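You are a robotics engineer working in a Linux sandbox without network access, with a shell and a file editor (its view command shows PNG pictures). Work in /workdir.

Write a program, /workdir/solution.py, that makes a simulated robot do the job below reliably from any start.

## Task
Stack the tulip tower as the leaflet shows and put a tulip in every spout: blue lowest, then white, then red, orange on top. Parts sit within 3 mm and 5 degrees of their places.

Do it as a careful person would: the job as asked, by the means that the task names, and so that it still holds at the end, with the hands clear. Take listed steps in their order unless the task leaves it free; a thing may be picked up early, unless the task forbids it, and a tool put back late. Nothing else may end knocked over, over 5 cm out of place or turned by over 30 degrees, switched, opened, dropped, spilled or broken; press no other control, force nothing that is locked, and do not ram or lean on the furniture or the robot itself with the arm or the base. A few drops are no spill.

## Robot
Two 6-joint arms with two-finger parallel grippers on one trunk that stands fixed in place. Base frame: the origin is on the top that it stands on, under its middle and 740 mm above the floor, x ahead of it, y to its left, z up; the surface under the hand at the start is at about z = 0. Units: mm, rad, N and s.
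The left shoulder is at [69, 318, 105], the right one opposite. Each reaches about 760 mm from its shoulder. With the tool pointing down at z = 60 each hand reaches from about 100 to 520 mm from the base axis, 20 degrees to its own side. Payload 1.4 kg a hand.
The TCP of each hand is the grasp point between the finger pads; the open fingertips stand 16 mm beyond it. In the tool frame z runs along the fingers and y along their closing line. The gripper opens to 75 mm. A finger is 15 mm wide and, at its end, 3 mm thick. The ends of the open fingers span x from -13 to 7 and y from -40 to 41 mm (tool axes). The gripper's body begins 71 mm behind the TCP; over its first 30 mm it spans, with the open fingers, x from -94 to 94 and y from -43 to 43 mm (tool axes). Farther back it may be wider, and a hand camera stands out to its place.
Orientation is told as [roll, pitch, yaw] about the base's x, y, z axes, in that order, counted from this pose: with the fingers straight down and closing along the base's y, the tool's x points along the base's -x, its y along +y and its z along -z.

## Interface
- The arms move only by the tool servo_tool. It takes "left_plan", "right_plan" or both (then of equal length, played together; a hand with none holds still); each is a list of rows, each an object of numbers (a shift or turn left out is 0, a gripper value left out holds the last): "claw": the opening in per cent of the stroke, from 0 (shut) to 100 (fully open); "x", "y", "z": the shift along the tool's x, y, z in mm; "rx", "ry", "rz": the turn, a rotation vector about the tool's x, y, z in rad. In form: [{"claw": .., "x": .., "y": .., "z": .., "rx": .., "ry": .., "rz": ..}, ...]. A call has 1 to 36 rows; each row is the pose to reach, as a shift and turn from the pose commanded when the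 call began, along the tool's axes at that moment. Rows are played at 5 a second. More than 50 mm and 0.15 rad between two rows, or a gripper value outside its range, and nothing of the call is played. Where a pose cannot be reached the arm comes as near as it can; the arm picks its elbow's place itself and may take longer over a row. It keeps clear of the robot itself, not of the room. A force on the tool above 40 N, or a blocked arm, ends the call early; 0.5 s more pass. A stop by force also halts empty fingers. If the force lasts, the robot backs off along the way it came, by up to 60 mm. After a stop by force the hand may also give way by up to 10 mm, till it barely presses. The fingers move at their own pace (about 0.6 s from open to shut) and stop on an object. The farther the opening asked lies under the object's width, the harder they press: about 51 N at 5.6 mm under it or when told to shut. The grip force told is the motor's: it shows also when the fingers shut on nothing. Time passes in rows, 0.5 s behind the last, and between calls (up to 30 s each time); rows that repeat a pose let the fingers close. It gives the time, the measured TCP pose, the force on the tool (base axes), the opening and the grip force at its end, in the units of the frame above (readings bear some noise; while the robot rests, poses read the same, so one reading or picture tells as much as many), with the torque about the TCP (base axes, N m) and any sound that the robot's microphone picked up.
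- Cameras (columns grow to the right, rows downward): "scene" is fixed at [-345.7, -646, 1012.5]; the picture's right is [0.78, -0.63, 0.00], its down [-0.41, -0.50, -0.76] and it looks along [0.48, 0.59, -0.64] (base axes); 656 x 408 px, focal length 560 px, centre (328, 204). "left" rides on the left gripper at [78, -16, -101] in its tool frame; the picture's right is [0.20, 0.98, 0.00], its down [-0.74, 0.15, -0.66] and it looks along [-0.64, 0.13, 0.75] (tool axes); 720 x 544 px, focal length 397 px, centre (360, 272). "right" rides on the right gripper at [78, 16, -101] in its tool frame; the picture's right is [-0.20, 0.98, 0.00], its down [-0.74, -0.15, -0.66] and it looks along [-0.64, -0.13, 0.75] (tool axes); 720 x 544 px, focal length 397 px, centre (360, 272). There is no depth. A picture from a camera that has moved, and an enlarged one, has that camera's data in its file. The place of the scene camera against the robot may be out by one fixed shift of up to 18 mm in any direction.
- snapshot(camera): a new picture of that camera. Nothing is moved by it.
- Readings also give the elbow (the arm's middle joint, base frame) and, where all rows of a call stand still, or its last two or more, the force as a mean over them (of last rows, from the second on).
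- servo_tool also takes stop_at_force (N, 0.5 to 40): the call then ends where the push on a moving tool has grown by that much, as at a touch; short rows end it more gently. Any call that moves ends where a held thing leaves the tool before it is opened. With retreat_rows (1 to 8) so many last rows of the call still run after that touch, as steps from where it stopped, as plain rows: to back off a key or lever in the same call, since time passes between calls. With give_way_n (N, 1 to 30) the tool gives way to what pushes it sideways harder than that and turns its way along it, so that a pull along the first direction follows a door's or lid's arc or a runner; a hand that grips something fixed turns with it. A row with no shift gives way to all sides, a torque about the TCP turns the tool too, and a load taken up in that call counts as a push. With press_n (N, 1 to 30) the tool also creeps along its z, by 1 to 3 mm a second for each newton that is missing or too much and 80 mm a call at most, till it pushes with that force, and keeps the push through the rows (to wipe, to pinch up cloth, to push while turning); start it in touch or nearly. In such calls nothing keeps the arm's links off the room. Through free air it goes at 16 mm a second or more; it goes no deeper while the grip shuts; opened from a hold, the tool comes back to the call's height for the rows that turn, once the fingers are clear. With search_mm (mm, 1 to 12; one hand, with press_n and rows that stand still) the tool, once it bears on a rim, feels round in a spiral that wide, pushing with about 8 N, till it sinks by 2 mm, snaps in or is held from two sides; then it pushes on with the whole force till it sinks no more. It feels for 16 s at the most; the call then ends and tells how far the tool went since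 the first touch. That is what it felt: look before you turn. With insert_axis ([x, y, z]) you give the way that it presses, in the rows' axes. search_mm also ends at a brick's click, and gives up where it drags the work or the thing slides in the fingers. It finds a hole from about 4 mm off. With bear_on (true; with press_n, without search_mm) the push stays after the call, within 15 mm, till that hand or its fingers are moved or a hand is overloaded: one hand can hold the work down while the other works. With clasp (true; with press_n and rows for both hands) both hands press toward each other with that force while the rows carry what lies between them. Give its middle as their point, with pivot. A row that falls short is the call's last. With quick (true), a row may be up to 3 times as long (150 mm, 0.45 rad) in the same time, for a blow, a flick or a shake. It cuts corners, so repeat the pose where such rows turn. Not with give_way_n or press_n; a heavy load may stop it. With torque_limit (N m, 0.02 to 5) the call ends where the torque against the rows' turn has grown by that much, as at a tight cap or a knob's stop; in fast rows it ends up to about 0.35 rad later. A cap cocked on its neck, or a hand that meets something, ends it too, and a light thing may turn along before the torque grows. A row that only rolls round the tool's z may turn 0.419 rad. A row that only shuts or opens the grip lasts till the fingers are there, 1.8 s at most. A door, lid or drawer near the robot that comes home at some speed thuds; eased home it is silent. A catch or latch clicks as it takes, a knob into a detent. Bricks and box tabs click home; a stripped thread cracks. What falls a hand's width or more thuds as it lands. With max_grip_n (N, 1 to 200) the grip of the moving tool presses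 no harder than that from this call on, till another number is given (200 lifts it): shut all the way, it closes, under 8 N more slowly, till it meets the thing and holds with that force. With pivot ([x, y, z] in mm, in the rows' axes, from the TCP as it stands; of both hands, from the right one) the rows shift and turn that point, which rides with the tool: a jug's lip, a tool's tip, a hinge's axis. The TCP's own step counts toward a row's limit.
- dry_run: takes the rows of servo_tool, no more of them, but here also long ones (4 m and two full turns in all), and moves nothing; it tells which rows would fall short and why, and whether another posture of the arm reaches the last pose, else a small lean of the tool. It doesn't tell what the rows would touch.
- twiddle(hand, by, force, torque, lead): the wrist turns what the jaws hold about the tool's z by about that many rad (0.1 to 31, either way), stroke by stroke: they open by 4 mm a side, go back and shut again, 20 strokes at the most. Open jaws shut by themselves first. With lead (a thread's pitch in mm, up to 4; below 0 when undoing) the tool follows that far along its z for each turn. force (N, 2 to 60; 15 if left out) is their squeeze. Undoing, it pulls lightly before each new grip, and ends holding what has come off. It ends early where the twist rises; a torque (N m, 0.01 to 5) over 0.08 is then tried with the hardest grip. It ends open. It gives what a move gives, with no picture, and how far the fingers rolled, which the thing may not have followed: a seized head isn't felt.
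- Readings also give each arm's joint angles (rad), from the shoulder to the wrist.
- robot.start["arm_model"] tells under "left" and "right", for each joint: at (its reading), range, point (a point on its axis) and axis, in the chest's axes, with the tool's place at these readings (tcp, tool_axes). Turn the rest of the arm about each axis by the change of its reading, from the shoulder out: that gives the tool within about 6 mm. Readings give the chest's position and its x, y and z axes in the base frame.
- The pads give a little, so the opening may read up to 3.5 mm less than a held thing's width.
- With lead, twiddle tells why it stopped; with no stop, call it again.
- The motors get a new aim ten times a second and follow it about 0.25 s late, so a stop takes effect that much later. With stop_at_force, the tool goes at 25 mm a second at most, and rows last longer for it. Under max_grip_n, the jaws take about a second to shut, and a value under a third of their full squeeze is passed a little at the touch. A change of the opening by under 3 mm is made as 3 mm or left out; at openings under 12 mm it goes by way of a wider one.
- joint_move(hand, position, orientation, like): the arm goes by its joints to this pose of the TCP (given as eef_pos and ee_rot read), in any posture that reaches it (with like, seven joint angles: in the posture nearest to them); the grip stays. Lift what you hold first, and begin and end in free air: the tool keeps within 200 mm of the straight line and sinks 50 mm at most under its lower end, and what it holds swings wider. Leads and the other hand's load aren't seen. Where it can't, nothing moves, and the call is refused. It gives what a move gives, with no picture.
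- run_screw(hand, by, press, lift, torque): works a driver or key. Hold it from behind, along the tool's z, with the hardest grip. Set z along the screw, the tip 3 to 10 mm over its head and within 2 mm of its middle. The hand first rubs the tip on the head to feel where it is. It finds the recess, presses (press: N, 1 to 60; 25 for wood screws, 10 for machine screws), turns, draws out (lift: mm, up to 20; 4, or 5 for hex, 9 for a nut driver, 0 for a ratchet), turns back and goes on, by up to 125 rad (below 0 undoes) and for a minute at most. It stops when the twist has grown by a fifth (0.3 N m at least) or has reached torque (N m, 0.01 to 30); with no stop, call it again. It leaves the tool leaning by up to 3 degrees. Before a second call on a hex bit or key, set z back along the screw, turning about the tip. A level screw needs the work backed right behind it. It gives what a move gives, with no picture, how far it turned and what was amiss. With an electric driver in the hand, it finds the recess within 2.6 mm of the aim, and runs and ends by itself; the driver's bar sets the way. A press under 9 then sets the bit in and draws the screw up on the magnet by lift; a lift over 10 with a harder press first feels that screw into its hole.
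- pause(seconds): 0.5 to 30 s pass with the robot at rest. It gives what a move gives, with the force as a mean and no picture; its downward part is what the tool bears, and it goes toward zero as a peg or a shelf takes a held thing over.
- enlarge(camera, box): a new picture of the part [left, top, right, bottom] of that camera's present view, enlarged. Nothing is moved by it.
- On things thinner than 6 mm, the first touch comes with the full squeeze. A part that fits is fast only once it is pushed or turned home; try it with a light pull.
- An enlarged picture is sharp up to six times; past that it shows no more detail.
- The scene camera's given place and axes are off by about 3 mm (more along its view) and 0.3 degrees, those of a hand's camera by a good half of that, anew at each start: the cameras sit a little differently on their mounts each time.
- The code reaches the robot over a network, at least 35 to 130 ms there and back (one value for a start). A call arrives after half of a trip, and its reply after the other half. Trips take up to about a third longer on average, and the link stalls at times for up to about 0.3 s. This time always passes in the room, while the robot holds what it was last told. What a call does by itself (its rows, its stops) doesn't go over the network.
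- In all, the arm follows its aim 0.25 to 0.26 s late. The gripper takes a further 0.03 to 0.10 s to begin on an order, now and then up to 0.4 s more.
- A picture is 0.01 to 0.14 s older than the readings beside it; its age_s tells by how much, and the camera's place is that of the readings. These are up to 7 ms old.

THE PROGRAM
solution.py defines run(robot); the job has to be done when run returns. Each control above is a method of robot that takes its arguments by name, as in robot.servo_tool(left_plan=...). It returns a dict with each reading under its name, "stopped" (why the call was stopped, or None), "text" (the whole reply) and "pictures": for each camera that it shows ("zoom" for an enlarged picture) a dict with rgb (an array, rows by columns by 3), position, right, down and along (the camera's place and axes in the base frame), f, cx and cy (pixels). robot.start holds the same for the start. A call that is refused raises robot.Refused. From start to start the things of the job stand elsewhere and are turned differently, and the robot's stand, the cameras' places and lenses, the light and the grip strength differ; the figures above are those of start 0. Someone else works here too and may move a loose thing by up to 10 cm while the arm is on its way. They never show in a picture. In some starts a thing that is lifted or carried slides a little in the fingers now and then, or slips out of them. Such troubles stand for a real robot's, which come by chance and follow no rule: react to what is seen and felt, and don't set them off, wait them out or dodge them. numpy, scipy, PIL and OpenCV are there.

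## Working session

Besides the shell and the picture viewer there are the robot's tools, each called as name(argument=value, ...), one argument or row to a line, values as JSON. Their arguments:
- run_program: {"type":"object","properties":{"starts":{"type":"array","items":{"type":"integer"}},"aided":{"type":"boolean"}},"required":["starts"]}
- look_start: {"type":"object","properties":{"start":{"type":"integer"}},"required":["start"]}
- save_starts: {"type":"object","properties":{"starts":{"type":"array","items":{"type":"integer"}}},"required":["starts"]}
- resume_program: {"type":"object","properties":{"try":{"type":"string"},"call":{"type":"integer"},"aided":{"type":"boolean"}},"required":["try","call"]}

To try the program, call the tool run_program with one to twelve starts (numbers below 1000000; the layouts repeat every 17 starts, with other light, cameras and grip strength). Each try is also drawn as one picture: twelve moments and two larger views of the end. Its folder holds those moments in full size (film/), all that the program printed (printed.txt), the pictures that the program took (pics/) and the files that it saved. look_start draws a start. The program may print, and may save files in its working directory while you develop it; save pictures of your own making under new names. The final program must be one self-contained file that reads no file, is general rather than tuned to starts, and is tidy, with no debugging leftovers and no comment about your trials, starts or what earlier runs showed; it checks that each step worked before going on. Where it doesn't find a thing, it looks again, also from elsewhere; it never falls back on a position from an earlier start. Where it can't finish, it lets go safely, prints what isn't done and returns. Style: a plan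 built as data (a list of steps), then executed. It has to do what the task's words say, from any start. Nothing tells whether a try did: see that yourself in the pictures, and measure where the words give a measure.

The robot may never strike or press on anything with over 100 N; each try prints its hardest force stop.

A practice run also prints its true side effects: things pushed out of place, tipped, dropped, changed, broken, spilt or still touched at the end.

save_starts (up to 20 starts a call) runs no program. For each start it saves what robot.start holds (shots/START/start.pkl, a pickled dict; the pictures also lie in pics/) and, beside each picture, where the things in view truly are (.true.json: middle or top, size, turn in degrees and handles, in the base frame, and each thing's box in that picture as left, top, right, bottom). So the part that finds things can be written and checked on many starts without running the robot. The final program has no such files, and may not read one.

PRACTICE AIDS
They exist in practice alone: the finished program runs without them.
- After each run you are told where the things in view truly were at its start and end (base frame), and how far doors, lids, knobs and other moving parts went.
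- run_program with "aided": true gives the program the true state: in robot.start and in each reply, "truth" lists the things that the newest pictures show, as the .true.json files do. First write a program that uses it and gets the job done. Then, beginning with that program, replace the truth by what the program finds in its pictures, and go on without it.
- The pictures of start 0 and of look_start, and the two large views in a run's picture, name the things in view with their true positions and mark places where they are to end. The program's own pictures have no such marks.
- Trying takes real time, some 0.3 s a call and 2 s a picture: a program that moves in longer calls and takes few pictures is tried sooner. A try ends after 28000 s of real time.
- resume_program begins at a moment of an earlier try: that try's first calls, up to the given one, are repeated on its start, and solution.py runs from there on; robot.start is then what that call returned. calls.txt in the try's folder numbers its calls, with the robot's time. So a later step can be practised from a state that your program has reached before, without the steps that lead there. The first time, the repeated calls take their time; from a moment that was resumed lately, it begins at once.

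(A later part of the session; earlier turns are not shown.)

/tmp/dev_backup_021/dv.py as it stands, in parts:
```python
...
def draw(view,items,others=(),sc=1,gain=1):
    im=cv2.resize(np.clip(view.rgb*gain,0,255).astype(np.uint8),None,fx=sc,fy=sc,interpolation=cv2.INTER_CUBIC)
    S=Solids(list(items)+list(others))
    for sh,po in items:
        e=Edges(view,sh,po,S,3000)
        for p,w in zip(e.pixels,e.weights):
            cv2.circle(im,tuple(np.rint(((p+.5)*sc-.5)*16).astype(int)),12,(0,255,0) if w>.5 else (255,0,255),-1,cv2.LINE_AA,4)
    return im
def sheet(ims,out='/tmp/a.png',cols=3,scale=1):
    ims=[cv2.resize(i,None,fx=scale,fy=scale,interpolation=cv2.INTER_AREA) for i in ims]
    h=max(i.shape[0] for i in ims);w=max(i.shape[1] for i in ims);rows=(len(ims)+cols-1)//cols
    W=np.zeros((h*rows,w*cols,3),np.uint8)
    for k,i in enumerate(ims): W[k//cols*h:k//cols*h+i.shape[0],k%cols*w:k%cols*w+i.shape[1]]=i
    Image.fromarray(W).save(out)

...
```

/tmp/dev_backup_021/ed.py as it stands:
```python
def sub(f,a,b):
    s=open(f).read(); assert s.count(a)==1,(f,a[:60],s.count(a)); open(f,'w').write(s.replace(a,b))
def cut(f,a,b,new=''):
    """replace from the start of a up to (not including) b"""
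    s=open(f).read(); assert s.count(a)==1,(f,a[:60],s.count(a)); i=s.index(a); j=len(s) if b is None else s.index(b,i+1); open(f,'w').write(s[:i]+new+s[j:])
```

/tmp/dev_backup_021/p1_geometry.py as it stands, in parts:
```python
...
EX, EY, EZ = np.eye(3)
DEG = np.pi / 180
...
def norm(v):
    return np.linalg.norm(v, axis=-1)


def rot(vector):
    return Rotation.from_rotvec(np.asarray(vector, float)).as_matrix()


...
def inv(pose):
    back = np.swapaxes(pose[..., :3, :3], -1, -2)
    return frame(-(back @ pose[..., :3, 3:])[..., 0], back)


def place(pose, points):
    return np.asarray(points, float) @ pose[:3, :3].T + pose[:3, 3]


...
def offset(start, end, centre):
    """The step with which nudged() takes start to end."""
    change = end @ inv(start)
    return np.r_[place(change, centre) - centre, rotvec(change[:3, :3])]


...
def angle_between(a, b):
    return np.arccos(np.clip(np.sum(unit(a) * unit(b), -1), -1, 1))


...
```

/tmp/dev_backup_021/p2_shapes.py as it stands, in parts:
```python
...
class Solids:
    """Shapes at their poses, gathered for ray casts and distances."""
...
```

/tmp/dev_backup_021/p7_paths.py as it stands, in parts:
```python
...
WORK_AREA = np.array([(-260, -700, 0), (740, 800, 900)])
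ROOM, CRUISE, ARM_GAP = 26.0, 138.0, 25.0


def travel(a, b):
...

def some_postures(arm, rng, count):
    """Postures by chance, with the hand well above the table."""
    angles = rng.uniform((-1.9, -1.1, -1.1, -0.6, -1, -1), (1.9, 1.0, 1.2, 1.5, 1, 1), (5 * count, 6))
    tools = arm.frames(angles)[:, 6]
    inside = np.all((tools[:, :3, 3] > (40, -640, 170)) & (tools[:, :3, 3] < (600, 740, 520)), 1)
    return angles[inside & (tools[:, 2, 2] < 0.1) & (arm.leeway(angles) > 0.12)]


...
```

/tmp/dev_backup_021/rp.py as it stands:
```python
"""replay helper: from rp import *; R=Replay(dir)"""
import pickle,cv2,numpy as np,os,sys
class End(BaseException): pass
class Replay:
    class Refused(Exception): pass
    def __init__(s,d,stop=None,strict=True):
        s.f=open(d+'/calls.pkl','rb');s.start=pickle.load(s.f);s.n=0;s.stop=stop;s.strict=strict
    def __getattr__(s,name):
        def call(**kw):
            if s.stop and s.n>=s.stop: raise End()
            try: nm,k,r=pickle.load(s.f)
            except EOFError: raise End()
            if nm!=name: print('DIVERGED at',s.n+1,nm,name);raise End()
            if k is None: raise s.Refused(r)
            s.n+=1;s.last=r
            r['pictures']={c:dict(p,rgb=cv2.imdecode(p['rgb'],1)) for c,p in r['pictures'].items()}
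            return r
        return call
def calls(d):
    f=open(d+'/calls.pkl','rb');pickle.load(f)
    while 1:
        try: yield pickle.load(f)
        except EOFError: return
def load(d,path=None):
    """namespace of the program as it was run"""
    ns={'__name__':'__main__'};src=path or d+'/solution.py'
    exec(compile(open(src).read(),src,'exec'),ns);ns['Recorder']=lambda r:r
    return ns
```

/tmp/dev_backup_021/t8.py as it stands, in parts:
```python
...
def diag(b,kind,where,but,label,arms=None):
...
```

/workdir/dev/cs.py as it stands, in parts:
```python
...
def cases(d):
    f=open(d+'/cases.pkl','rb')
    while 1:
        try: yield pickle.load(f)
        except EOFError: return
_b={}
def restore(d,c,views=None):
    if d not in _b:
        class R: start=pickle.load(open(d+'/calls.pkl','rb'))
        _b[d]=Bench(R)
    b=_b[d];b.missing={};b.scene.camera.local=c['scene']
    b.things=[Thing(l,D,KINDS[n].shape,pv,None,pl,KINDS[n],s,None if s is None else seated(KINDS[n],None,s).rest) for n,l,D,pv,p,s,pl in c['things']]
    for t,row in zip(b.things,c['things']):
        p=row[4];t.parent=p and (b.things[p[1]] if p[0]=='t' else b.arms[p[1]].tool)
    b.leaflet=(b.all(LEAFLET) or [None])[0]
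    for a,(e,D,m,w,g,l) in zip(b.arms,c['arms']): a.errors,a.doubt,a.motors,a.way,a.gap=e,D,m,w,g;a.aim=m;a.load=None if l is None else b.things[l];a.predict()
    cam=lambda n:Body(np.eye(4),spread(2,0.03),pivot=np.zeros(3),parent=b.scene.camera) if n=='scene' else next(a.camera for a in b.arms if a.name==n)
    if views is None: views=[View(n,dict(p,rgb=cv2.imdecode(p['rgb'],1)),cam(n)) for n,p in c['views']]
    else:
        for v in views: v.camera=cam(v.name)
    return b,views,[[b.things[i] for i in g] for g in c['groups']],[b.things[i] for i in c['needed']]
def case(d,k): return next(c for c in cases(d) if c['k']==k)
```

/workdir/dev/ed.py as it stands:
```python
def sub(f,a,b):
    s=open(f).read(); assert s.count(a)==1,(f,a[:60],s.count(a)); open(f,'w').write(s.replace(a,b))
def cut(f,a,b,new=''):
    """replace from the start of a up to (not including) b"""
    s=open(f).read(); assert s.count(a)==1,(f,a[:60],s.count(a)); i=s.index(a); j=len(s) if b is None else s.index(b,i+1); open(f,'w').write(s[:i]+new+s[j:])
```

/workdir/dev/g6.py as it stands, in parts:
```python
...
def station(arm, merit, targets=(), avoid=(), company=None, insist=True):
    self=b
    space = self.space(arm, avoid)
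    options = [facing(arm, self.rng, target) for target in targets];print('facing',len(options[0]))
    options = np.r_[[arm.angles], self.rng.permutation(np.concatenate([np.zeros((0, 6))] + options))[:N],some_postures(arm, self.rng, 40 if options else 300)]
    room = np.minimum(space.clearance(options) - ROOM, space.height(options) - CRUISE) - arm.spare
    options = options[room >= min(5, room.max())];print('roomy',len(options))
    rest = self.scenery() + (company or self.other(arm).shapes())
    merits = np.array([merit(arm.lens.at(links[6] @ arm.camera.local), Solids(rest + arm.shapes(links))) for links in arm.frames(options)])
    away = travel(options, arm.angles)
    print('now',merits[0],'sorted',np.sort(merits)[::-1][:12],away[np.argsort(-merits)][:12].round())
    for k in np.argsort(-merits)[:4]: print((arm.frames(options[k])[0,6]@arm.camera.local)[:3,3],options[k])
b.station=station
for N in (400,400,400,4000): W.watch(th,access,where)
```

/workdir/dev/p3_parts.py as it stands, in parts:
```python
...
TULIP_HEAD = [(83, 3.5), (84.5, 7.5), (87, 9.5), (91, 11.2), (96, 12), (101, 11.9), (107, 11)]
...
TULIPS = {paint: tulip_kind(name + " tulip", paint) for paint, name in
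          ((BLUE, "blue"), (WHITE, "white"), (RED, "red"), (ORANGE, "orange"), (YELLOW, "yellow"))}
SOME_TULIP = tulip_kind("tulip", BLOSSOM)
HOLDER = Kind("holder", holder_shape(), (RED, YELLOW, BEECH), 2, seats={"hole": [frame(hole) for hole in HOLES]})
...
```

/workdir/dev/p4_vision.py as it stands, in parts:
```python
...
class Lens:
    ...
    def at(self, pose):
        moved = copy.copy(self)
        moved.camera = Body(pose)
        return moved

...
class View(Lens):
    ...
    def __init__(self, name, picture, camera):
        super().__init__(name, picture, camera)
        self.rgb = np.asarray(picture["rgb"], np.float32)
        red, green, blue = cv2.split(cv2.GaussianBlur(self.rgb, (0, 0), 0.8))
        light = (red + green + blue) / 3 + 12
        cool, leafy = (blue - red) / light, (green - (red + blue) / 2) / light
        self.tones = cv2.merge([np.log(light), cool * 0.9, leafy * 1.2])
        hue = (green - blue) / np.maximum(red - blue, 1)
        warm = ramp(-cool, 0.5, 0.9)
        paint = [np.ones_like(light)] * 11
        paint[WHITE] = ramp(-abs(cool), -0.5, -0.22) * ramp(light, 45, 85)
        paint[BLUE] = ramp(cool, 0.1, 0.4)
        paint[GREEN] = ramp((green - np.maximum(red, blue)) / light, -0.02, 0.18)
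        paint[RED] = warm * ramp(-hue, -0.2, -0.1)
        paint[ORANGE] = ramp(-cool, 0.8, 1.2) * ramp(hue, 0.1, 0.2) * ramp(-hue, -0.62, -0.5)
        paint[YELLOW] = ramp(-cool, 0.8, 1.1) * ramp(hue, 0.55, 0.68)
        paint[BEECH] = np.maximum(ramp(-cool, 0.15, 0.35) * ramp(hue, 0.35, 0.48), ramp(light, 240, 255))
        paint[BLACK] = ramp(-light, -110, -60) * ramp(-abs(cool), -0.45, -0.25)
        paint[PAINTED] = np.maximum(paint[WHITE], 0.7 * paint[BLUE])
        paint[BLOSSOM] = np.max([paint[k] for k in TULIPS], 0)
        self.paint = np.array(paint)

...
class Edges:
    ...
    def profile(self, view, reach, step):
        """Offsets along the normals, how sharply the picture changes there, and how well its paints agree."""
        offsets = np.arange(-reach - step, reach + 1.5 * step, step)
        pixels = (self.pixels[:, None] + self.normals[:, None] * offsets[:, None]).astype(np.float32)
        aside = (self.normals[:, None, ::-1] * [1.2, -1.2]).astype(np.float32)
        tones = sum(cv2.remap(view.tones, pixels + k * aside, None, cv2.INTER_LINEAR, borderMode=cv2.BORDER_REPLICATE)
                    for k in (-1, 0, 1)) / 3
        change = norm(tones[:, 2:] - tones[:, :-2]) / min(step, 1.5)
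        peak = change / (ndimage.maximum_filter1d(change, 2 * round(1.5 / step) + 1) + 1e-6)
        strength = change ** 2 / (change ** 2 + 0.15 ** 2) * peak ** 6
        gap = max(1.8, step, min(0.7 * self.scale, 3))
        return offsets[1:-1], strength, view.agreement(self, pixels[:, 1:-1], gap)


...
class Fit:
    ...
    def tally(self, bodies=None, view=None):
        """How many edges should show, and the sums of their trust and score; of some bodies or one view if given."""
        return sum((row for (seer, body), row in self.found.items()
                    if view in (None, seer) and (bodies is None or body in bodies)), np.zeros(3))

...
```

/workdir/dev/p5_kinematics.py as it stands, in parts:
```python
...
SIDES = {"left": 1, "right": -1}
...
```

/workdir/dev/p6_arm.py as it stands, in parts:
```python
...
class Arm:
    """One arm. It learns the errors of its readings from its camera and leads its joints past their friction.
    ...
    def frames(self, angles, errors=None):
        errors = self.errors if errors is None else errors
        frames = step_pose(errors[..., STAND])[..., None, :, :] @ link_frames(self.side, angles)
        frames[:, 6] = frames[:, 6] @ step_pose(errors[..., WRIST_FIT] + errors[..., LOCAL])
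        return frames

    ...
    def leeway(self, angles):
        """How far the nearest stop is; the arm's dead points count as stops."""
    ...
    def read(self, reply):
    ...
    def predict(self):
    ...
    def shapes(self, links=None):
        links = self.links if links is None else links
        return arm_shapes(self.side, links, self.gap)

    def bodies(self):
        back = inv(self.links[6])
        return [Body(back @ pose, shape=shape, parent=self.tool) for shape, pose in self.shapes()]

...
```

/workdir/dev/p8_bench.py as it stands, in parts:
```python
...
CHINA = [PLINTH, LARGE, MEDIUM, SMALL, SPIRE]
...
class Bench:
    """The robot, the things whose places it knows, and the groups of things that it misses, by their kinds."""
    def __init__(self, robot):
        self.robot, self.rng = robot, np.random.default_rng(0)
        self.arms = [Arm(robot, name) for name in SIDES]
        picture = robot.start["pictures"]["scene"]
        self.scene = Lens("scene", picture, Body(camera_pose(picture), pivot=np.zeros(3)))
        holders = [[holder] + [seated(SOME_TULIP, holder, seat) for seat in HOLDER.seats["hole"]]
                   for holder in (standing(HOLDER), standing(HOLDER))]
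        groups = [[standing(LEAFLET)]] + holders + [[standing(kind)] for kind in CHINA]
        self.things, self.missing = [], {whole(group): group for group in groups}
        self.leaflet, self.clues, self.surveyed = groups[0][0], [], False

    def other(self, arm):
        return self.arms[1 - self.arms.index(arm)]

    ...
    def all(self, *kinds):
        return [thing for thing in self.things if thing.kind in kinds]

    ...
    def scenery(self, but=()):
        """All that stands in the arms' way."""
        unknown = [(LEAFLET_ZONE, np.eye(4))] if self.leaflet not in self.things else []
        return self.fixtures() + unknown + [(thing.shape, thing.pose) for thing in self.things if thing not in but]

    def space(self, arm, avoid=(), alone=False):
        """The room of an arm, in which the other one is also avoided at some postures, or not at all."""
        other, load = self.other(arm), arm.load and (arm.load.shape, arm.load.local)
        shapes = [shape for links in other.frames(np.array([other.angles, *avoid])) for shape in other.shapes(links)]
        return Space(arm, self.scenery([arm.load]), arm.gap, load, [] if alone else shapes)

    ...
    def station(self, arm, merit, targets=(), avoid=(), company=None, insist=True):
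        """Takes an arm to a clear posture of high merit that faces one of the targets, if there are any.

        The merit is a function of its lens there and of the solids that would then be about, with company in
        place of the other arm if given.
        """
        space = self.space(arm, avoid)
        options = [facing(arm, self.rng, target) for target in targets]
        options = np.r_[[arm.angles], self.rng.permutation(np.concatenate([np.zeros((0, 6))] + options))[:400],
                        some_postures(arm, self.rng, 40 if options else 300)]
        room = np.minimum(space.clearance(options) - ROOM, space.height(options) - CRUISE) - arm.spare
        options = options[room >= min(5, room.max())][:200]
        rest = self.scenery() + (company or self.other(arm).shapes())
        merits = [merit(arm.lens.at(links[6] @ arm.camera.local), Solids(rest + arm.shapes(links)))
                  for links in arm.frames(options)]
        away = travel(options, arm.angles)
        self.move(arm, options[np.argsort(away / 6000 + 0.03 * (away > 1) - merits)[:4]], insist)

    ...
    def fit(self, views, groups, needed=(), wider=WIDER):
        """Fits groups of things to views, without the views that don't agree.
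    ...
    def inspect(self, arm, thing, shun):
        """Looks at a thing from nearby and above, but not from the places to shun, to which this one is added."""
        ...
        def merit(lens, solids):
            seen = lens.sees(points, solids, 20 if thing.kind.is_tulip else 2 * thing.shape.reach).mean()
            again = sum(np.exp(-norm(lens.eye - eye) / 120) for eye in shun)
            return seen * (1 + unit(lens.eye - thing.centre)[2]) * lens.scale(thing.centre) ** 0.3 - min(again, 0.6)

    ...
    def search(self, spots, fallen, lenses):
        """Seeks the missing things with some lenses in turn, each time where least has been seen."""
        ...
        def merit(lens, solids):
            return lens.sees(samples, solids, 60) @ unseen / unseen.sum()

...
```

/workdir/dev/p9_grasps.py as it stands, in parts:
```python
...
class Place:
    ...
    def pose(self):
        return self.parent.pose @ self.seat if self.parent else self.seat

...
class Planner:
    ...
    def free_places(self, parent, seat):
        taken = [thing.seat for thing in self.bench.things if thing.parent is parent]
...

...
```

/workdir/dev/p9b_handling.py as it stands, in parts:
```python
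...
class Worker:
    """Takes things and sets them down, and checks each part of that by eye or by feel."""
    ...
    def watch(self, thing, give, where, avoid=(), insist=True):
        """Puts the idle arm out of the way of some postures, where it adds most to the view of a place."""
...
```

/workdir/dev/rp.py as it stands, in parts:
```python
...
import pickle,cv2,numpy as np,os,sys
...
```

```bash
cd /workdir/dev; export OMP_NUM_THREADS=1 OPENBLAS_NUM_THREADS=1; cat > /tmp/new_facing.py <<'EOF'
def facing(arm, rng, target):
    angles = rng.uniform((-1.9, -1.3, -1.1, -1.0, -1.2, -1.5), (1.9, 1.0, 1.2, 1.6, 1.2, 1.5), (30000, 6))
    angles = angles[arm.leeway(angles) > 0.08]
    x, y, z = (inv(arm.frames(angles)[:, 6] @ arm.camera.local) @ np.r_[target, 1]).T[:3]
    return angles[(z > 150) & (abs(x) < 0.6 * z) & (abs(y + 0.25 * z) < 0.25 * z)]
EOF
sed -i "s/^b.station=station/b.station=station;exec(open('\/tmp\/new_facing.py').read())/" g6.py; time python g6.py
```

```text
0.10320279328712569 [254.21 159.53 122.14] [ 0.55 -0.64 -0.07  1.22  0.54 -0.49] [177.16 448.32 374.91]
facing 52
roomy 12
now -1.1970540625594381 sorted [-1.2 -1.2 -1.2 -1.2 -1.2 -1.2 -1.2 -1.2 -1.2 -1.2 -1.2 -1.2] [  0. 497. 460. 292. 648. 303. 395. 394. 274. 236. 704. 425.]
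[157.17 322.77 351.51] [ 0.55 -0.64 -0.07  1.22  0.54 -0.49]
[321.42 275.19 468.1 ] [-0.28 -0.12 -0.7   1.07 -0.41  1.  ]
[318.86 407.95 354.38] [ 0.54  0.16 -0.65  1.13 -0.78  0.28]
[208.19 369.45 445.28] [ 0.11 -0.29 -0.53  0.93  0.75  0.31]
facing 47
roomy 16
now -1.1970540625594381 sorted [-1.2 -1.2 -1.2 -1.2 -1.2 -1.2 -1.2 -1.2 -1.2 -1.2 -1.2 -1.2] [  0. 228. 546. 630. 373. 256. 543. 510. 578. 346. 597. 559.]
[157.17 322.77 351.51] [ 0.55 -0.64 -0.07  1.22  0.54 -0.49]
[126.36 415.31 285.64] [ 0.67 -0.18  0.15  1.3   0.85  0.19]
[460.46 225.64 401.77] [-0.33  0.13 -0.49  0.45 -0.12  0.82]
[459.14 495.31 186.14] [ 0.73  0.54 -0.08 -0.15 -0.72 -0.79]
facing 46
roomy 11
now -1.1970540625594381 sorted [-1.2 -1.2 -1.2 -1.2 -1.2 -1.2 -1.2 -1.2 -1.2 -1.2 -1.2] [  0. 391. 271. 240. 576. 163. 434. 282. 326. 433. 481.]
[157.17 322.77 351.51] [ 0.55 -0.64 -0.07  1.22  0.54 -0.49]
[333.6  487.97 233.28] [ 0.86 -0.31  0.58  0.11  0.33 -0.98]
[237.58 384.52 411.36] [ 0.38 -0.57 -0.03  0.53 -0.34  0.5 ]
[215.46 489.42 297.66] [ 0.86 -0.17 -0.09  0.97  0.86 -0.43]
facing 50
roomy 19
now -1.1970540625594381 sorted [-1.2 -1.2 -1.2 -1.2 -1.2 -1.2 -1.2 -1.2 -1.2 -1.2 -1.2 -1.2] [  0. 244. 316. 489. 498. 597. 564. 373. 503. 426. 700. 680.]
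[157.17 322.77 351.51] [ 0.55 -0.64 -0.07  1.22  0.54 -0.49]
[254.25 361.47 374.87] [ 0.31 -0.23 -0.34  0.99  0.06  0.15]
[143.61 413.19 440.59] [ 0.84 -0.21 -0.76  1.26  0.33  0.07]
[182.8  500.75 294.75] [ 1.49 -0.15  0.21  0.72 -0.64 -0.67]
real	0m1.784s
user	0m1.152s
sys	0m0.162s
```

```bash
cd /workdir/dev; export OMP_NUM_THREADS=1 OPENBLAS_NUM_THREADS=1; python - <<'EOF'
from cs import *
d='../runs/022_start47';ims=[];im2=[]
for c in cases(d):
    if c['k'] in (85,86,87,88,89,90):
        b,views,groups,needed=restore(d,c);b.fit(views,groups,needed);v=views[0]
        raw=np.clip(255*(v.rgb/255)**.8,0,255).astype(np.uint8)[0:330,270:430]
        ims.append(cv2.resize(raw,None,fx=1.4,fy=1.4,interpolation=cv2.INTER_CUBIC))
        im=draw(v,[(t.shape,t.pose) for t in needed],[(x.shape,x.pose) for x in b.bodies() if x not in needed],2)[0:660,540:860]
        im2.append(cv2.resize(im,None,fx=.7,fy=.7,interpolation=cv2.INTER_AREA))
        print(c['k'],needed[0].local[:3,3],needed[0].local[:3,2],np.sqrt(np.diag(needed[0].doubt))*[1,1,1,57,57,57])
    if c['k']>90: break
sheet(ims+im2,cols=6);print(b.arms[0].limits)
EOF
```

```text
85 [35.87 -0.85 94.45] [-0.34  0.   -0.94] [1.42 0.33 1.89 0.75 1.07 1.98]
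86 [35.66 -0.83 95.45] [-0.34  0.   -0.94] [1.12 0.33 1.97 0.9  0.76 2.43]
87 [33.61 -1.37 97.38] [-0.32  0.01 -0.95] [1.33 0.39 2.28 1.06 2.36 2.82]
88 [31.37 -1.78 99.59] [-0.29  0.01 -0.96] [1.35 0.42 2.5  1.12 3.   3.18]
89 [35.01 -1.17 99.6 ] [-0.34  0.   -0.94] [1.42 0.39 2.5  1.25 0.97 3.4 ]
90 [35.13 -2.32 99.88] [-0.33  0.01 -0.94] [1.35 0.4  2.6  1.38 2.37 3.69]
[[-3.02 -1.54 -1.54 -1.54 -1.54 -2.06]
 [ 2.58  2.06  1.48  1.54  1.54  2.06]]
```

View /tmp/a.png

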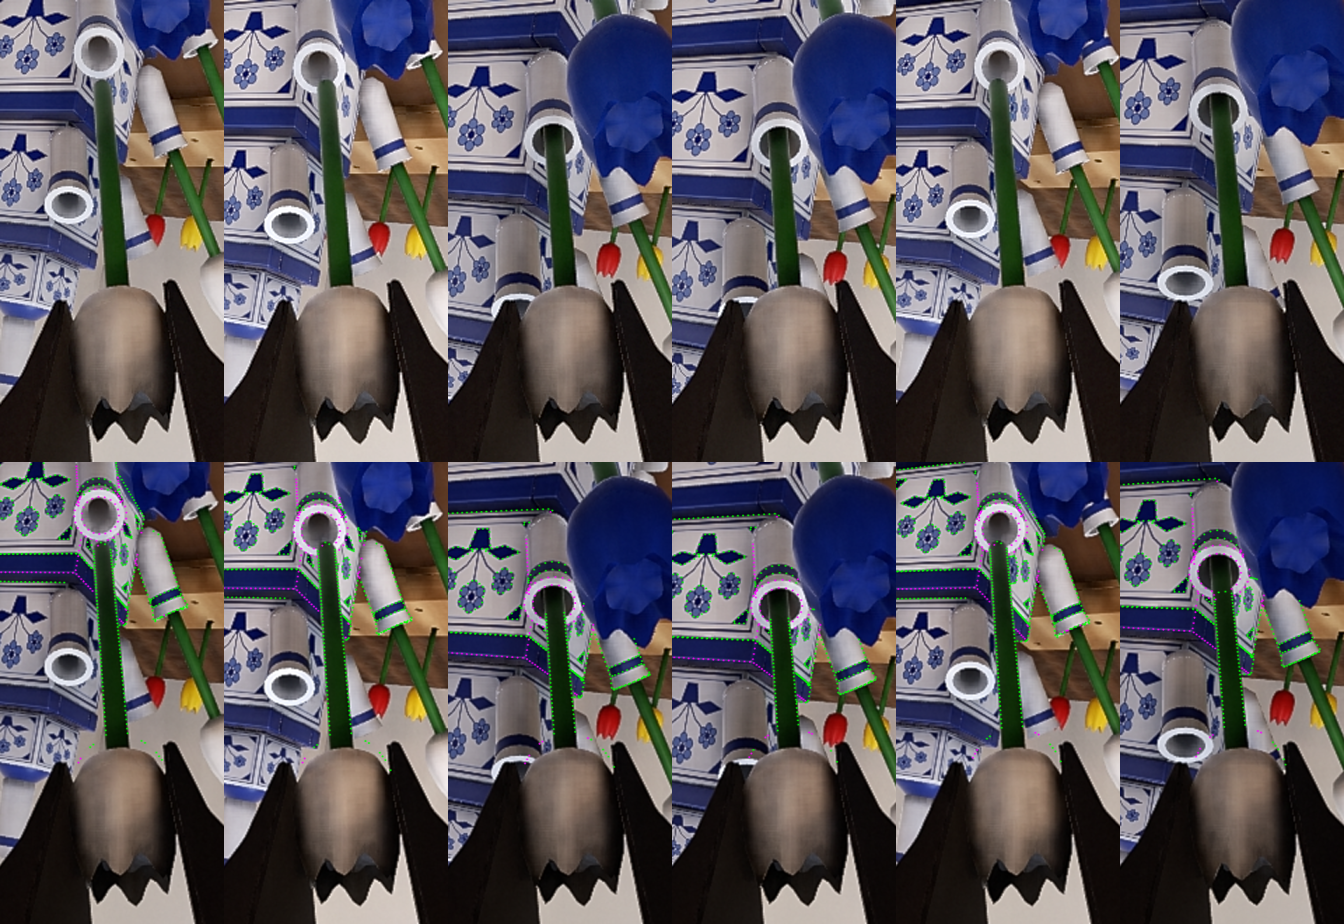

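```bash
cd /workdir/dev; export OMP_NUM_THREADS=1 OPENBLAS_NUM_THREADS=1; cat > h1.py <<'EOF'
"""extract tulip carries (sequences of measure cases) -> /tmp/carries.pkl"""
from cs import *
import sys
out=[]
for d in sys.argv[1:]:
    seq=[]
    for c in cases(d):
        load=[a[5] for a in c['arms'] if a[5] is not None]
        if load and 'tulip' in c['things'][load[0]][0] and c['stack'][1]=='measure' and len(c['needed'])==2: seq.append(c)
        elif seq: out.append((d,seq));seq=[]
pickle.dump(out,open('/tmp/carries.pkl','wb'));print(len(out),sum(len(s) for _,s in out))
EOF
ls -la ../runs/022*/cases.pkl; pgrep -f cases.py; sleep 400; pgrep -f cases.py; ls -la ../runs/022*/cases.pkl
```

```text
-rw-r--r-- 1 agent agent  98237394 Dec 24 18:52 ../runs/022_start38/cases.pkl
-rw-r--r-- 1 agent agent 176470784 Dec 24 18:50 ../runs/022_start47/cases.pkl
-rw-r--r-- 1 agent agent 188206610 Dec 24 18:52 ../runs/022_start67/cases.pkl
7291
7293
7291
-rw-r--r-- 1 agent agent 172802108 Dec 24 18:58 ../runs/022_start0/cases.pkl
-rw-r--r-- 1 agent agent   5669868 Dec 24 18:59 ../runs/022_start27/cases.pkl
-rw-r--r-- 1 agent agent 167938529 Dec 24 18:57 ../runs/022_start28/cases.pkl
-rw-r--r-- 1 agent agent 173480520 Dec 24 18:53 ../runs/022_start38/cases.pkl
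-rw-r--r-- 1 agent agent 176470784 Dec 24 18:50 ../runs/022_start47/cases.pkl
-rw-r--r-- 1 agent agent 259634223 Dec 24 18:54 ../runs/022_start67/cases.pkl
```

```bash
cd /workdir/dev; export OMP_NUM_THREADS=1 OPENBLAS_NUM_THREADS=1; cat > h2.py <<'EOF'
"""own-camera-only tracking vs all views. usage: h2.py variant dirs"""
from cs import *
import sys
var=sys.argv[1]
if os.path.exists('/tmp/var_%s.py'%var) if (os:=__import__('os')) else 0: exec(open('/tmp/var_%s.py'%var).read())
def carries(d):
    seq=[]
    for c in cases(d):
        load=[a[5] for a in c['arms'] if a[5] is not None]
        if load and 'tulip' in c['things'][load[0]][0] and c['stack'][1]=='measure' and len(c['needed'])==2: seq.append(c)
        elif seq: yield seq;seq=[]
E=[];D=[]
for d in sys.argv[2:]:
    for seq in carries(d):
        st={};row=[]
        for c in seq[:5]:
            views=None;res={}
            for mode in ('all','own'):
                b,views,groups,needed=restore(d,c,views);th=needed[0];b.surveyed=True
                if mode in st: th.local,th.doubt=st[mode]
                else: first=th.local
                if 'prep' in globals(): prep(b,th,first,mode in st)
                r=b.fit(views if mode=='all' else views[:1],groups,needed)
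                st[mode]=th.local,th.doubt
                res[mode]=(inv(needed[1].pose)@th.pose,r and sum(r.tally([th],v)[0] for v in r.views if v is not views[0]))
            if (res['all'][1] or 0)>80:
                e=place(inv(res['all'][0]),res['own'][0][:3,3]);row.append(norm(e[:2]));E.append((len(row),norm(e[:2]),abs(e[2])))
        if row:
            ch=offset(first,st['all'][0],place(first,th.pivot));D.append(np.r_[ch[:3],ch[3:]/DEG])
            print(d[-8:],seq[0]['k'],th.kind.name[:5],round(np.degrees(np.arctan2(-first[0,2],-first[2,2]))),np.round(row,1),'moved',D[-1].round(1),flush=True) if '-v' in var or max(row)>3 else 0
E=np.array(E);print(var,'n',len(E),'across',np.percentile(E[:,1],[50,80,95,100]),'along',np.percentile(E[:,2],[50,80,95,100]),'moved mean',np.mean(D,0),'sd',np.std(D,0))
EOF
cat > /tmp/var_dome.py <<'EOF'
for kind in list(TULIPS.values())+[SOME_TULIP]:
    heights,radii=np.transpose(TULIP_HEAD);leans=np.arctan2(np.diff(radii),np.diff(heights))
    kind.shape.limbs=np.r_[kind.shape.limbs,[np.r_[z*EZ,EZ,r,np.tan(lean)] for z,r,a,b in zip(heights[1:],radii[1:],leans,leans[1:]) for lean in np.arange(b,a,2.5*DEG)]]
EOF
D="../runs/022_start38 ../runs/022_start28 ../runs/022_start47"; (timeout 570 python h2.py base-v $D > /tmp/g5a.txt & timeout 570 python h2.py dome $D > /tmp/g5b.txt; wait); cat /tmp/g5?.txt
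```

```text
_start38 48 blue  40 [5.3 8.4 9.8 8.8] moved [-0.4 -0.4  1.1 -1.1  0.6  0.9]
_start38 55 blue  50 [0.8 1.  1.6] moved [-1.1  1.5  2.   0.6  1.8 -0.7]
_start38 62 blue  29 [1.2 0.3] moved [-2.8  0.8  3.3 -0.1  1.   0.2]
_start38 68 blue  20 [0.  0.3 0.6 2.4] moved [ 0.8  0.5 -0.3  0.8  1.  -0.3]
_start38 75 white 62 [2.7 2.4] moved [ 0.4  0.5  1.8  0.3  1.6 -0.4]
_start38 81 white 51 [1.4 0.5 0.2] moved [ 2.  -1.7 -0.6 -1.  -0.2  1. ]
_start38 87 white 30 [1.1 0.8 0.8 0.6] moved [-2.8  1.7  2.9  0.9  2.5 -0.5]
_start38 103 red t 71 [3.9 3.5 1.8] moved [-0.1  1.8  1.2  0.7  2.1 -1.6]
_start38 109 red t 61 [2.5 3.9 5.3 3.3] moved [ 0.8  0.1  0.4 -0.2  0.6  0.3]
_start38 116 red t 30 [0.9 0.8 0.4 1.4] moved [-1.   1.   1.3  0.8  1.1 -0.4]
_start38 129 orang 60 [2.4 1.5 1.2] moved [ 1.3  0.8 -2.7  0.5 -0.7 -0.7]
_start28 40 blue  40 [1.9 1.5 2.4 2.2 3.1] moved [ 5.  -0.7 -3.9  0.1 -4.7 -0.1]
_start28 48 blue  40 [2.2 1.5 1.5 6.5] moved [-0.9  0.   1.5 -0.2  2.2  0.1]
_start28 55 blue  20 [0.4 0.2 0.9 0.2] moved [-1.   0.5  0.4  0.3  1.4 -0.1]
_start28 62 blue  20 [1.6 0.3 2.5] moved [-1.  -0.5  1.9 -0.2  1.   0.1]
_start28 68 white 40 [4.3 5.5 6.6 5.9] moved [ 0.4  2.   0.4  0.7  0.2 -0.3]
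_start28 75 white 49 [3.2 2.6 2.4 4.9] moved [-0.4  0.5  2.3  0.6  2.1 -0.7]
_start28 82 white 19 [1.  0.6 0.4 1.4] moved [-1.7 -1.5  1.3 -0.9  2.3  0.3]
_start28 89 white 10 [0.4 0.5 3.1] moved [-1.2 -1.3  0.4 -0.5  1.4  0.1]
_start28 95 red t 49 [3.2 7.  8.5 8.1] moved [-1.1 -0.7  2.2 -0.3  2.1  0.3]
_start28 102 red t 50 [2.  0.8 0.6 1.9] moved [-0.4 -1.2  1.  -0.6  1.   0.5]
_start28 109 red t 20 [1.  0.6 0.5] moved [-1.   0.2  1.  -0.2  1.4  0.1]
_start28 115 red t 19 [1.2 0.7 1.5] moved [-0.8 -0.6  1.5 -0.3  1.   0.1]
_start28 121 orang 60 [2.  1.3 1.3 1. ] moved [ 0.7 -0.8 -1.1 -0.3 -0.3  0.4]
_start47 41 blue  20 [1.  1.4 3.4] moved [-1.1 -2.4  1.3 -1.4  1.   0.5]
_start47 47 blue  40 [1.3 0.7 5.4] moved [-0.4 -3.3  1.4 -1.9  1.1  1.5]
_start47 53 blue  30 [0.8 0.5 1.1 1.7] moved [ 0.1  0.1  0.5  0.1  0.5 -0. ]
_start47 66 white 31 [2.  0.6 1.1] moved [-0.4 -2.3  1.5 -1.5  1.1  0.7]
_start47 72 white 51 [2.2 2.7 5.2] moved [ 0.2 -1.4  1.1 -0.8  2.   0.7]
_start47 78 white 39 [5.4 6.9 8.1 7.1] moved [-2.6 -0.5  3.  -0.4  2.4  0.2]
_start47 115 red t 30 [2.5 1.6 0.3] moved [-0.8 -0.4  1.7 -0.5  0.8  0.1]
_start47 121 red t 61 [3.1 3.4 3.4 2.5] moved [-0.6 -1.9  1.8 -0.6  1.9  0.7]
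_start47 128 red t 41 [3.7 2.5 1.2 1.3] moved [ 0.3  0.3 -0.9  0.2  0.1 -0.1]
_start47 141 orang 61 [2.3 1.4 0.9] moved [ 0.1 -1.6 -0.5 -0.6  0.6  0.8]
base-v n 119 across [1.55 3.45 7.23 9.75] along [0.64 1.28 2.37 3.36] moved mean [-0.34 -0.32  0.88 -0.21  1.    0.11] sd [1.41 1.25 1.48 0.7  1.27 0.59]
_start38 48 blue  40 [ 5.8  9.1 10.4 10.1] moved [-0.7 -0.3  0.3 -1.   0.4  0.8]
_start38 103 red t 71 [3.9 3.6 1.7] moved [-0.5  1.7  1.   0.6  2.  -1.6]
_start38 109 red t 61 [2.6 4.3 6.  4. ] moved [ 0.6  0.3 -0.5 -0.1  0.5  0.3]
_start28 40 blue  40 [2.  1.6 2.1 2.2 7.6] moved [ 4.8 -0.7 -4.4  0.1 -4.8 -0.1]
_start28 48 blue  40 [2.3 1.5 1.5 4.5] moved [-1.  -0.   0.9 -0.2  1.9  0.2]
_start28 68 white 40 [4.  5.9 7.7 6.7] moved [ 0.2  2.   0.   0.7  0.1 -0.3]
_start28 75 white 49 [3.2 2.6 2.4 4.7] moved [-0.5  0.5  1.9  0.6  2.  -0.7]
_start28 95 red t 49 [3.2 6.9 8.7 7.3] moved [-1.2 -0.8  1.4 -0.4  1.9  0.3]
_start47 41 blue  20 [0.9 1.1 3.2] moved [-1.  -2.4  0.9 -1.4  0.8  0.5]
_start47 47 blue  40 [1.4 0.8 3.1] moved [-0.6 -3.2  1.1 -1.9  1.2  1.4]
_start47 72 white 51 [2.2 2.7 4.9] moved [-0.1 -1.4  0.5 -0.8  1.9  0.7]
_start47 78 white 39 [5.9 6.7 8.  8.6] moved [-2.8 -0.5  2.4 -0.4  2.3  0.2]
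_start47 121 red t 61 [3.1 3.4 3.4 2.4] moved [-0.7 -2.   1.  -0.6  1.8  0.7]
_start47 128 red t 41 [3.1 2.6 1.9 3. ] moved [ 0.3  0.4 -1.5  0.2 -0.  -0.1]
dome n 122 across [ 2.05  3.44  7.7  10.41] along [0.65 1.29 2.2  5.82] moved mean [-0.42 -0.33  0.37 -0.21  0.84  0.11] sd [1.34 1.24 1.43 0.67 1.25 0.55]
```

```bash
cd /workdir/dev; export OMP_NUM_THREADS=1 OPENBLAS_NUM_THREADS=1; cat > /tmp/new_facing.py <<'EOF'
def facing(arm, rng, target):
    out=[]
    for _ in range(30):
        angles = rng.uniform((-2, -1.5, -1.15, -1.5, -1.35, -2), (2, 1.5, 1.4, 1.6, 1.35, 2), (30000, 6))
        angles = angles[arm.leeway(angles) > 0.05]
        x, y, z = (inv(arm.frames(angles)[:, 6] @ arm.camera.local) @ np.r_[target, 1]).T[:3]
        out.append(angles[(z > 100) & (abs(x) < 0.8 * z) & (abs(y) < 0.6 * z)])
    return np.concatenate(out)
EOF
sed -i "s/for N in (400,400,400,4000)/for N in (6000,)/; s/\[:4\]: print(/[:12]: print(merits[k].round(2),/" g6.py; time python g6.py
```

```text
bash:  7401 Killed                     python g6.py

real	1m27.039s
user	0m5.897s
sys	0m43.472s
```

```bash
cd /workdir/dev; export OMP_NUM_THREADS=1 OPENBLAS_NUM_THREADS=1; sed -i "s/room = np.minimum(space.clearance(options) - ROOM/room = np.minimum(np.concatenate([space.clearance(o) for o in np.array_split(options,30)]) - ROOM/" g6.py; time python g6.py
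```

```text
0.10320279328712569 [254.21 159.53 122.14] [ 0.55 -0.64 -0.07  1.22  0.54 -0.49] [177.16 448.32 374.91]
facing 8918
roomy 124
now -1.1970540625594381 sorted [-0.45 -0.45 -0.45 -0.47 -0.49 -0.49 -0.49 -0.49 -0.49 -0.5  -0.5  -0.5 ] [296. 397. 329. 421. 429. 359. 354. 365. 357. 303. 366. 488.]
-0.45 [137.56 395.69 324.04] [ 0.1  -0.63  0.15  1.45 -0.11  1.19]
-0.45 [ 66.29 390.04 288.21] [-0.23 -0.93  0.48  1.37  0.5   0.82]
-0.45 [146.35 424.17 381.67] [ 0.23 -0.85  0.24  1.19 -0.14  1.71]
-0.47 [151.98 375.85 390.18] [-0.44 -0.59  0.06  1.45  0.53  1.08]
-0.49 [268.13 258.46 519.37] [ 0.37 -0.08 -0.29  1.48 -1.21 -1.37]
-0.49 [172.39 394.26 427.21] [-0.11 -0.71 -0.03  1.28 -0.03  1.58]
-0.49 [180.6  249.88 396.77] [ 0.63 -0.45  0.33  1.47 -1.08 -0.85]
-0.49 [327.5  201.6  419.17] [ 0.17 -0.19  0.08  1.28 -0.72 -1.72]
-0.49 [124.05 419.3  500.48] [-0.12 -0.55 -0.27  1.44  0.55  1.61]
-0.5 [261.91 222.52 476.82] [ 0.35 -0.38 -0.03  1.36 -0.71 -1.67]
-0.5 [263.26 259.03 505.29] [ 0.43 -0.31 -0.01  1.2  -1.08 -1.7 ]
-0.5 [140.54 396.36 283.86] [-0.27 -1.09  0.69  0.88  0.35  1.25]
real	0m8.667s
user	0m7.331s
sys	0m1.143s
```

```bash
cd /workdir/dev; export OMP_NUM_THREADS=1 OPENBLAS_NUM_THREADS=1; mkdir -p /tmp/dev_backup_022; cp p*.py z_dev.py /tmp/dev_backup_022/; cat > /tmp/e4.py <<'EOF'
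from ed import *
cut('p7_paths.py','def some_postures(',None,'''def airy_postures(arm, rng):
    """Many postures by chance, with the hand well above the table."""
    angles = rng.uniform((-1.9, -1.1, -1.1, -0.6, -1.15, -1.6), (1.9, 1.0, 1.2, 1.5, 1.15, 1.6), (20000, 6))
    tools = arm.frames(angles)[:, 6]
    inside = np.all((tools[:, :3, 3] > (40, -640, 160)) & (tools[:, :3, 3] < (600, 740, 520)), 1)
    return angles[inside & (tools[:, 2, 2] < 0.1) & (arm.leeway(angles) > 0.08)]


def facing(arm, postures, target, count):
    """So many of the postures as have a target nearest to the middle of the camera's free view."""
    sights = (inv(arm.frames(postures)[:, 6] @ arm.camera.local) @ np.r_[target, 1])[:, :3]
    return postures[np.argsort(angle_between(sights, GAZE) + (norm(sights) < 190))[:count]]
''')
sub('p7_paths.py','ROOM, CRUISE, ARM_GAP = 26.0, 138.0, 25.0\n','ROOM, CRUISE, ARM_GAP = 26.0, 138.0, 25.0\nGAZE = rot(EX * 17 * DEG)[:, 2]\n')
sub('p8_bench.py','''        self.arms = [Arm(robot, name) for name in SIDES]
''','''        self.arms = [Arm(robot, name) for name in SIDES]
        self.postures = {arm: np.concatenate([airy_postures(arm, self.rng) for _ in range(6)]) for arm in self.arms}
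''')
sub('p8_bench.py','''        space = self.space(arm, avoid)
        options = [facing(arm, self.rng, target) for target in targets]
        options = np.r_[[arm.angles], self.rng.permutation(np.concatenate([np.zeros((0, 6))] + options))[:400],
                        some_postures(arm, self.rng, 40 if options else 300)]
''','''        space, postures = self.space(arm, avoid), self.rng.permutation(self.postures[arm])[:20000]
        options = [facing(arm, postures, target, 450 // len(targets)) for target in targets]
        options = np.concatenate(options + [postures[:40 if options else 300]])
        options = np.r_[[arm.angles], self.rng.permutation(options)]
''')
EOF
PYTHONPATH=. python /tmp/e4.py; cat > g7.py <<'EOF'
import sys,glob
if sys.argv[1]=='old':
    _g=glob.glob;glob.glob=lambda p:_g(p.replace('/workdir/dev','/tmp/dev_backup_022'))
from cs import *
def carries(d):
    seq=[]
    for c in cases(d):
        load=[a[5] for a in c['arms'] if a[5] is not None]
        if load and c['stack'][1]=='measure' and len(c['needed'])==2: seq.append(c)
        elif seq: yield seq;seq=[]
st=Bench.station;got=[]
def station(b,arm,merit,targets=(),avoid=(),company=None,insist=True):
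    def move(arm,goals,insist):
        L=arm.frames(goals[0])[0];lens=arm.lens.at(L[6]@arm.camera.local)
        got.append((merit(lens,Solids(b.scenery()+(company or b.other(arm).shapes())+arm.shapes(L))),norm(lens.eye-targets[0]),np.degrees(angle_between(place(inv(lens.pose),targets[0]),rot(EX*17*DEG)[:,2]))))
    b.move=move;st(b,arm,merit,targets,avoid,company,insist)
Bench.station=station
for d in sys.argv[2:]:
    got.clear();t=time.process_time()
    for seq in carries(d):
        b,views,groups,needed=restore(d,seq[0],[]);th,par=needed;arm=[a for a in b.arms if a.load][0];W=Worker(b)
        where=min(W.planner.free_places(par,'spout' if th.kind.is_tulip else 'top'),key=lambda p:norm(p.pose[:3,3]-th.pose[:3,3]))
        access,=W.planner.options(th,where,arm)
        o=b.other(arm);o.motors=np.array([o.side*.9,-.6,0,1.2,0,0]);o.predict()
        if access.cost<np.inf: W.watch(th,access,where)
    print(d[-8:],'watch',np.array(got)[:,0].round(1),np.median(got,0),'%.1fs'%((time.process_time()-t)/len(got)));got.clear()
    b,*_=restore(d,case(d,5),[]);b.orient=lambda a:0
    for arm in b.arms:
        for th in b.all(*CHINA,HOLDER): b.inspect(arm,th,[])
    print('   inspect',np.array(got)[:,0].round(1),np.median(got,0),np.max(got,0))
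if sys.argv[1]!='old': print([len(p) for p in b.postures.values()])
EOF
D="../runs/022_start47 ../runs/022_start38 ../runs/021_start7 ../runs/022_start27"; (timeout 570 python g7.py old $D > /tmp/g5a.txt 2>&1 & timeout 570 python g7.py new $D > /tmp/g5b.txt 2>&1; wait); cat /tmp/g5?.txt
```

```text
_start47 watch [-0.8 -0.6 -1.2 -0.4 -0.4 -0.6 -0.6 -1.1 -0.5 -0.7 -0.6 -1.2 -0.4 -0.7 -0.5 -1.2 -0.5] [ -0.61 329.79   0.  ] 0.3s
   inspect [2.1 0.  0.  2.3 1.  0.9 0.  1.4 2.  2.2 1.7 2.  1.6 2.2] [  1.66 321.1    0.6 ] [  2.26 517.47  63.74]
_start38 watch [-0.8 -0.6 -0.5 -0.5 -0.7 -1.1 -0.5 -0.4 -1.2 -0.6 -0.4 -1.5 -0.9 -0.6 -0.4 -1.4 -0.5] [ -0.6  373.65   0.  ] 0.3s
   inspect [2.1 0.  0.  2.1 2.3 0.6 1.6 1.3 2.2 2.1 1.7 1.8 1.6 1.9] [  1.76 321.74   0.  ] [  2.27 692.25  48.6 ]
Traceback (most recent call last):
  File "/workdir/dev/g7.py", line 22, in <module>
    where=min(W.planner.free_places(par,'spout' if th.kind.is_tulip else 'top'),key=lambda p:norm(p.pose[:3,3]-th.pose[:3,3]))
              ~~~~~~~~~~~~~~~~~~~~~^^^^^^^^^^^^^^^^^^^^^^^^^^^^^^^^^^^^^^^^^^^^
  File "/tmp/dev_backup_022/p9_grasps.py", line 118, in free_places
    return [Place(parent, pose) for pose in parent.kind.seats[seat] if not any(pose is other for other in taken)]
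                                            ~~~~~~~~~~~~~~~~~^^^^^^
KeyError: 'spout'
_start47 watch [-0.8 -0.6 -0.7 -0.4 -0.4 -0.6 -0.6 -0.5 -0.5 -0.7 -0.5 -0.5 -0.4 -0.7 -0.5 -0.4 -0.5] [ -0.52 423.55  12.66] 0.5s
   inspect [2.1 0.  0.  2.3 1.9 2.1 0.  1.5 2.1 2.1 1.7 2.  1.7 2.2] [  2.   359.38  21.45] [  2.26 611.94  63.74]
_start38 watch [-0.8 -0.6 -0.5 -0.5 -0.7 -1.1 -0.5 -0.4 -1.2 -0.6 -0.4 -0.5 -0.9 -0.5 -0.4 -0.4 -0.5] [ -0.52 443.62  10.8 ] 0.5s
   inspect [2.1 1.6 2.  2.  2.3 2.2 2.  1.4 2.  2.  1.7 1.9 1.6 1.9] [  1.98 319.58  10.43] [  2.27 626.49  26.4 ]
Traceback (most recent call last):
  File "/workdir/dev/g7.py", line 22, in <module>
    where=min(W.planner.free_places(par,'spout' if th.kind.is_tulip else 'top'),key=lambda p:norm(p.pose[:3,3]-th.pose[:3,3]))
              ~~~~~~~~~~~~~~~~~~~~~^^^^^^^^^^^^^^^^^^^^^^^^^^^^^^^^^^^^^^^^^^^^
  File "/workdir/dev/p9_grasps.py", line 118, in free_places
    return [Place(parent, pose) for pose in parent.kind.seats[seat] if not any(pose is other for other in taken)]
                                            ~~~~~~~~~~~~~~~~~^^^^^^
KeyError: 'spout'
```

```bash
cd /workdir/dev; export OMP_NUM_THREADS=1 OPENBLAS_NUM_THREADS=1; cat > /tmp/var_lin.py <<'EOF'
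src=open('/workdir/dev/p4_vision.py').read()
src=src.replace("cv2.merge([np.log(light), cool * 0.9, leafy * 1.2])","cv2.merge([light, cool * 0.9 * light, leafy * 1.2 * light])")
src=src.replace("strength = change ** 2 / (change ** 2 + 0.15 ** 2) * peak ** 6","strength = change ** 2 / (change ** 2 + (0.15 * tones[:, 1:-1, 0]) ** 2) * peak ** 6")
_B=Body
import re
for name in ('View','Edges'):
    m=re.search(r'^class %s.*?(?=^\S)'%name,src[src.index('class '+name):].replace('class '+name,'class '+name,1)+'\nX',re.S|re.M) 
    i=src.index('class '+name);j=src.index('\n\n\n',i);exec(src[i:j],sys.modules['dv'].__dict__);globals()[name]=sys.modules['cs'].__dict__[name]=sys.modules['dv'].__dict__[name]
EOF
cat /tmp/var_lin.py /tmp/var_dome.py > /tmp/var_lindome.py
sed -i 's/or max(row)>3 else/or max(row)>4 else/; s/^        st={};row=\[\]/        st={};row=[]/' h2.py
python - <<'EOF'
from ed import *
sub('cs.py',"    b=_b[d];","    b=_b[d];b.rng=np.random.default_rng(0);") 
EOF
D="../runs/022_start38 ../runs/022_start28 ../runs/022_start47"; (timeout 570 python h2.py lin $D > /tmp/g5a.txt 2>&1 & timeout 570 python h2.py lindome $D > /tmp/g5b.txt 2>&1; wait); cat /tmp/g5?.txt
```

```text
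_start38 48 blue  40 [ 6.9 10.9 12.4 13.2] moved [-0.1 -0.4  1.2 -1.1  0.6  0.9]
_start38 81 white 51 [ 5.1  9.  10.9] moved [ 2.5 -1.7 -1.  -0.9 -0.2  0.9]
_start38 109 red t 61 [2.5 4.  5.3 9.1] moved [ 1.5  0.1  0.5 -0.2  0.7  0.4]
_start28 40 blue  40 [ 1.8  1.2  2.   1.5 10.8] moved [ 5.4 -0.7 -3.8  0.1 -4.6 -0. ]
_start28 55 blue  20 [3.2 4.6 3.1 3.6] moved [-0.9  0.5  0.6  0.3  1.5 -0.1]
_start28 68 white 40 [ 6.8  9.4 10.6 11.9] moved [ 0.5  2.   0.2  0.7  0.2 -0.3]
_start28 75 white 49 [3.1 2.5 2.3 4.3] moved [-0.4  0.5  1.9  0.6  2.2 -0.7]
_start28 82 white 19 [1.6 3.6 5.3 5. ] moved [-1.6 -1.5  1.6 -1.   2.3  0.4]
_start28 95 red t 49 [3.3 3.3 5.6 7.3] moved [-0.6 -0.7  2.2 -0.3  2.1  0.3]
_start28 102 red t 50 [ 1.7  5.9  6.9 11. ] moved [ 0.1 -1.1  0.8 -0.6  0.9  0.5]
_start47 53 blue  30 [0.7 1.4 2.7 4.1] moved [ 0.4  0.1  0.7  0.1  0.6 -0. ]
_start47 78 white 39 [ 6.5  8.5  9.8 10.4] moved [-2.3 -0.5  3.  -0.3  2.3  0.2]
_start47 128 red t 41 [ 2.2  8.5  8.9 11. ] moved [ 0.6  0.4 -0.8  0.2  0.2 -0.1]
lin n 119 across [ 2.55  5.44 10.88 13.21] along [1.19 2.23 3.42 4.12] moved mean [-0.03 -0.31  0.79 -0.2   1.03  0.09] sd [1.47 1.25 1.58 0.71 1.25 0.64]
_start38 48 blue  40 [ 7.7 11.8 13.3 14.6] moved [-0.4 -0.3  0.4 -1.   0.3  0.8]
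_start38 55 blue  50 [0.7 0.9 1.4 5.4] moved [-1.2  1.4  1.9  0.5  1.6 -0.6]
_start38 62 blue  29 [2.3 2.2 4.3] moved [-2.5  0.6  2.7 -0.2  1.4  0.3]
_start38 75 white 62 [3.  2.4 4.6] moved [ 0.1  0.4  1.   0.2  1.4 -0.3]
_start38 81 white 51 [ 4.4  8.4 10.7] moved [ 2.5 -1.6 -1.1 -0.9 -0.4  0.8]
_start38 87 white 30 [2.5 2.9 3.5 4.7] moved [-2.8  1.8  2.   1.2  2.4 -0.7]
_start38 109 red t 61 [2.5 3.3 4.1 8.1] moved [ 0.9  0.3 -0.4 -0.1  0.6  0.2]
_start28 40 blue  40 [ 1.8  1.1  1.8  1.8 12.7] moved [ 4.9 -0.7 -4.2  0.1 -4.6 -0. ]
_start28 48 blue  40 [2.2 1.4 1.4 4.7] moved [-0.7 -0.1  1.  -0.3  1.8  0.2]
_start28 55 blue  20 [3.7 4.9 3.  3.8] moved [-0.7  0.5  0.6  0.3  1.4 -0.1]
_start28 68 white 40 [ 6.5  9.7 11.9 12.8] moved [ 0.2  2.  -0.2  0.8  0.2 -0.4]
_start28 82 white 19 [1.1 2.5 5.  4.3] moved [-1.2 -1.5  1.6 -1.   2.   0.4]
_start28 95 red t 49 [3.3 3.2 4.9 7.4] moved [-0.8 -0.9  1.2 -0.4  1.7  0.3]
_start28 102 red t 50 [ 1.1  5.4  6.4 11. ] moved [-0.3 -1.1  0.2 -0.5  0.9  0.5]
_start47 53 blue  30 [0.8 2.  3.2 4.7] moved [ 0.3  0.2 -0.   0.1  0.6 -0. ]
_start47 78 white 39 [ 7.1  8.7 10.8 11.5] moved [-2.6 -0.4  2.3 -0.2  2.2  0.1]
_start47 128 red t 41 [ 2.8  8.6  8.8 11.9] moved [ 0.4  0.4 -1.2  0.3  0.1 -0.2]
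lindome n 122 across [ 2.9   5.01 11.83 14.58] along [1.13 2.09 3.33 3.93] moved mean [-0.19 -0.32  0.3  -0.21  0.88  0.09] sd [1.41 1.23 1.56 0.69 1.23 0.61]
```

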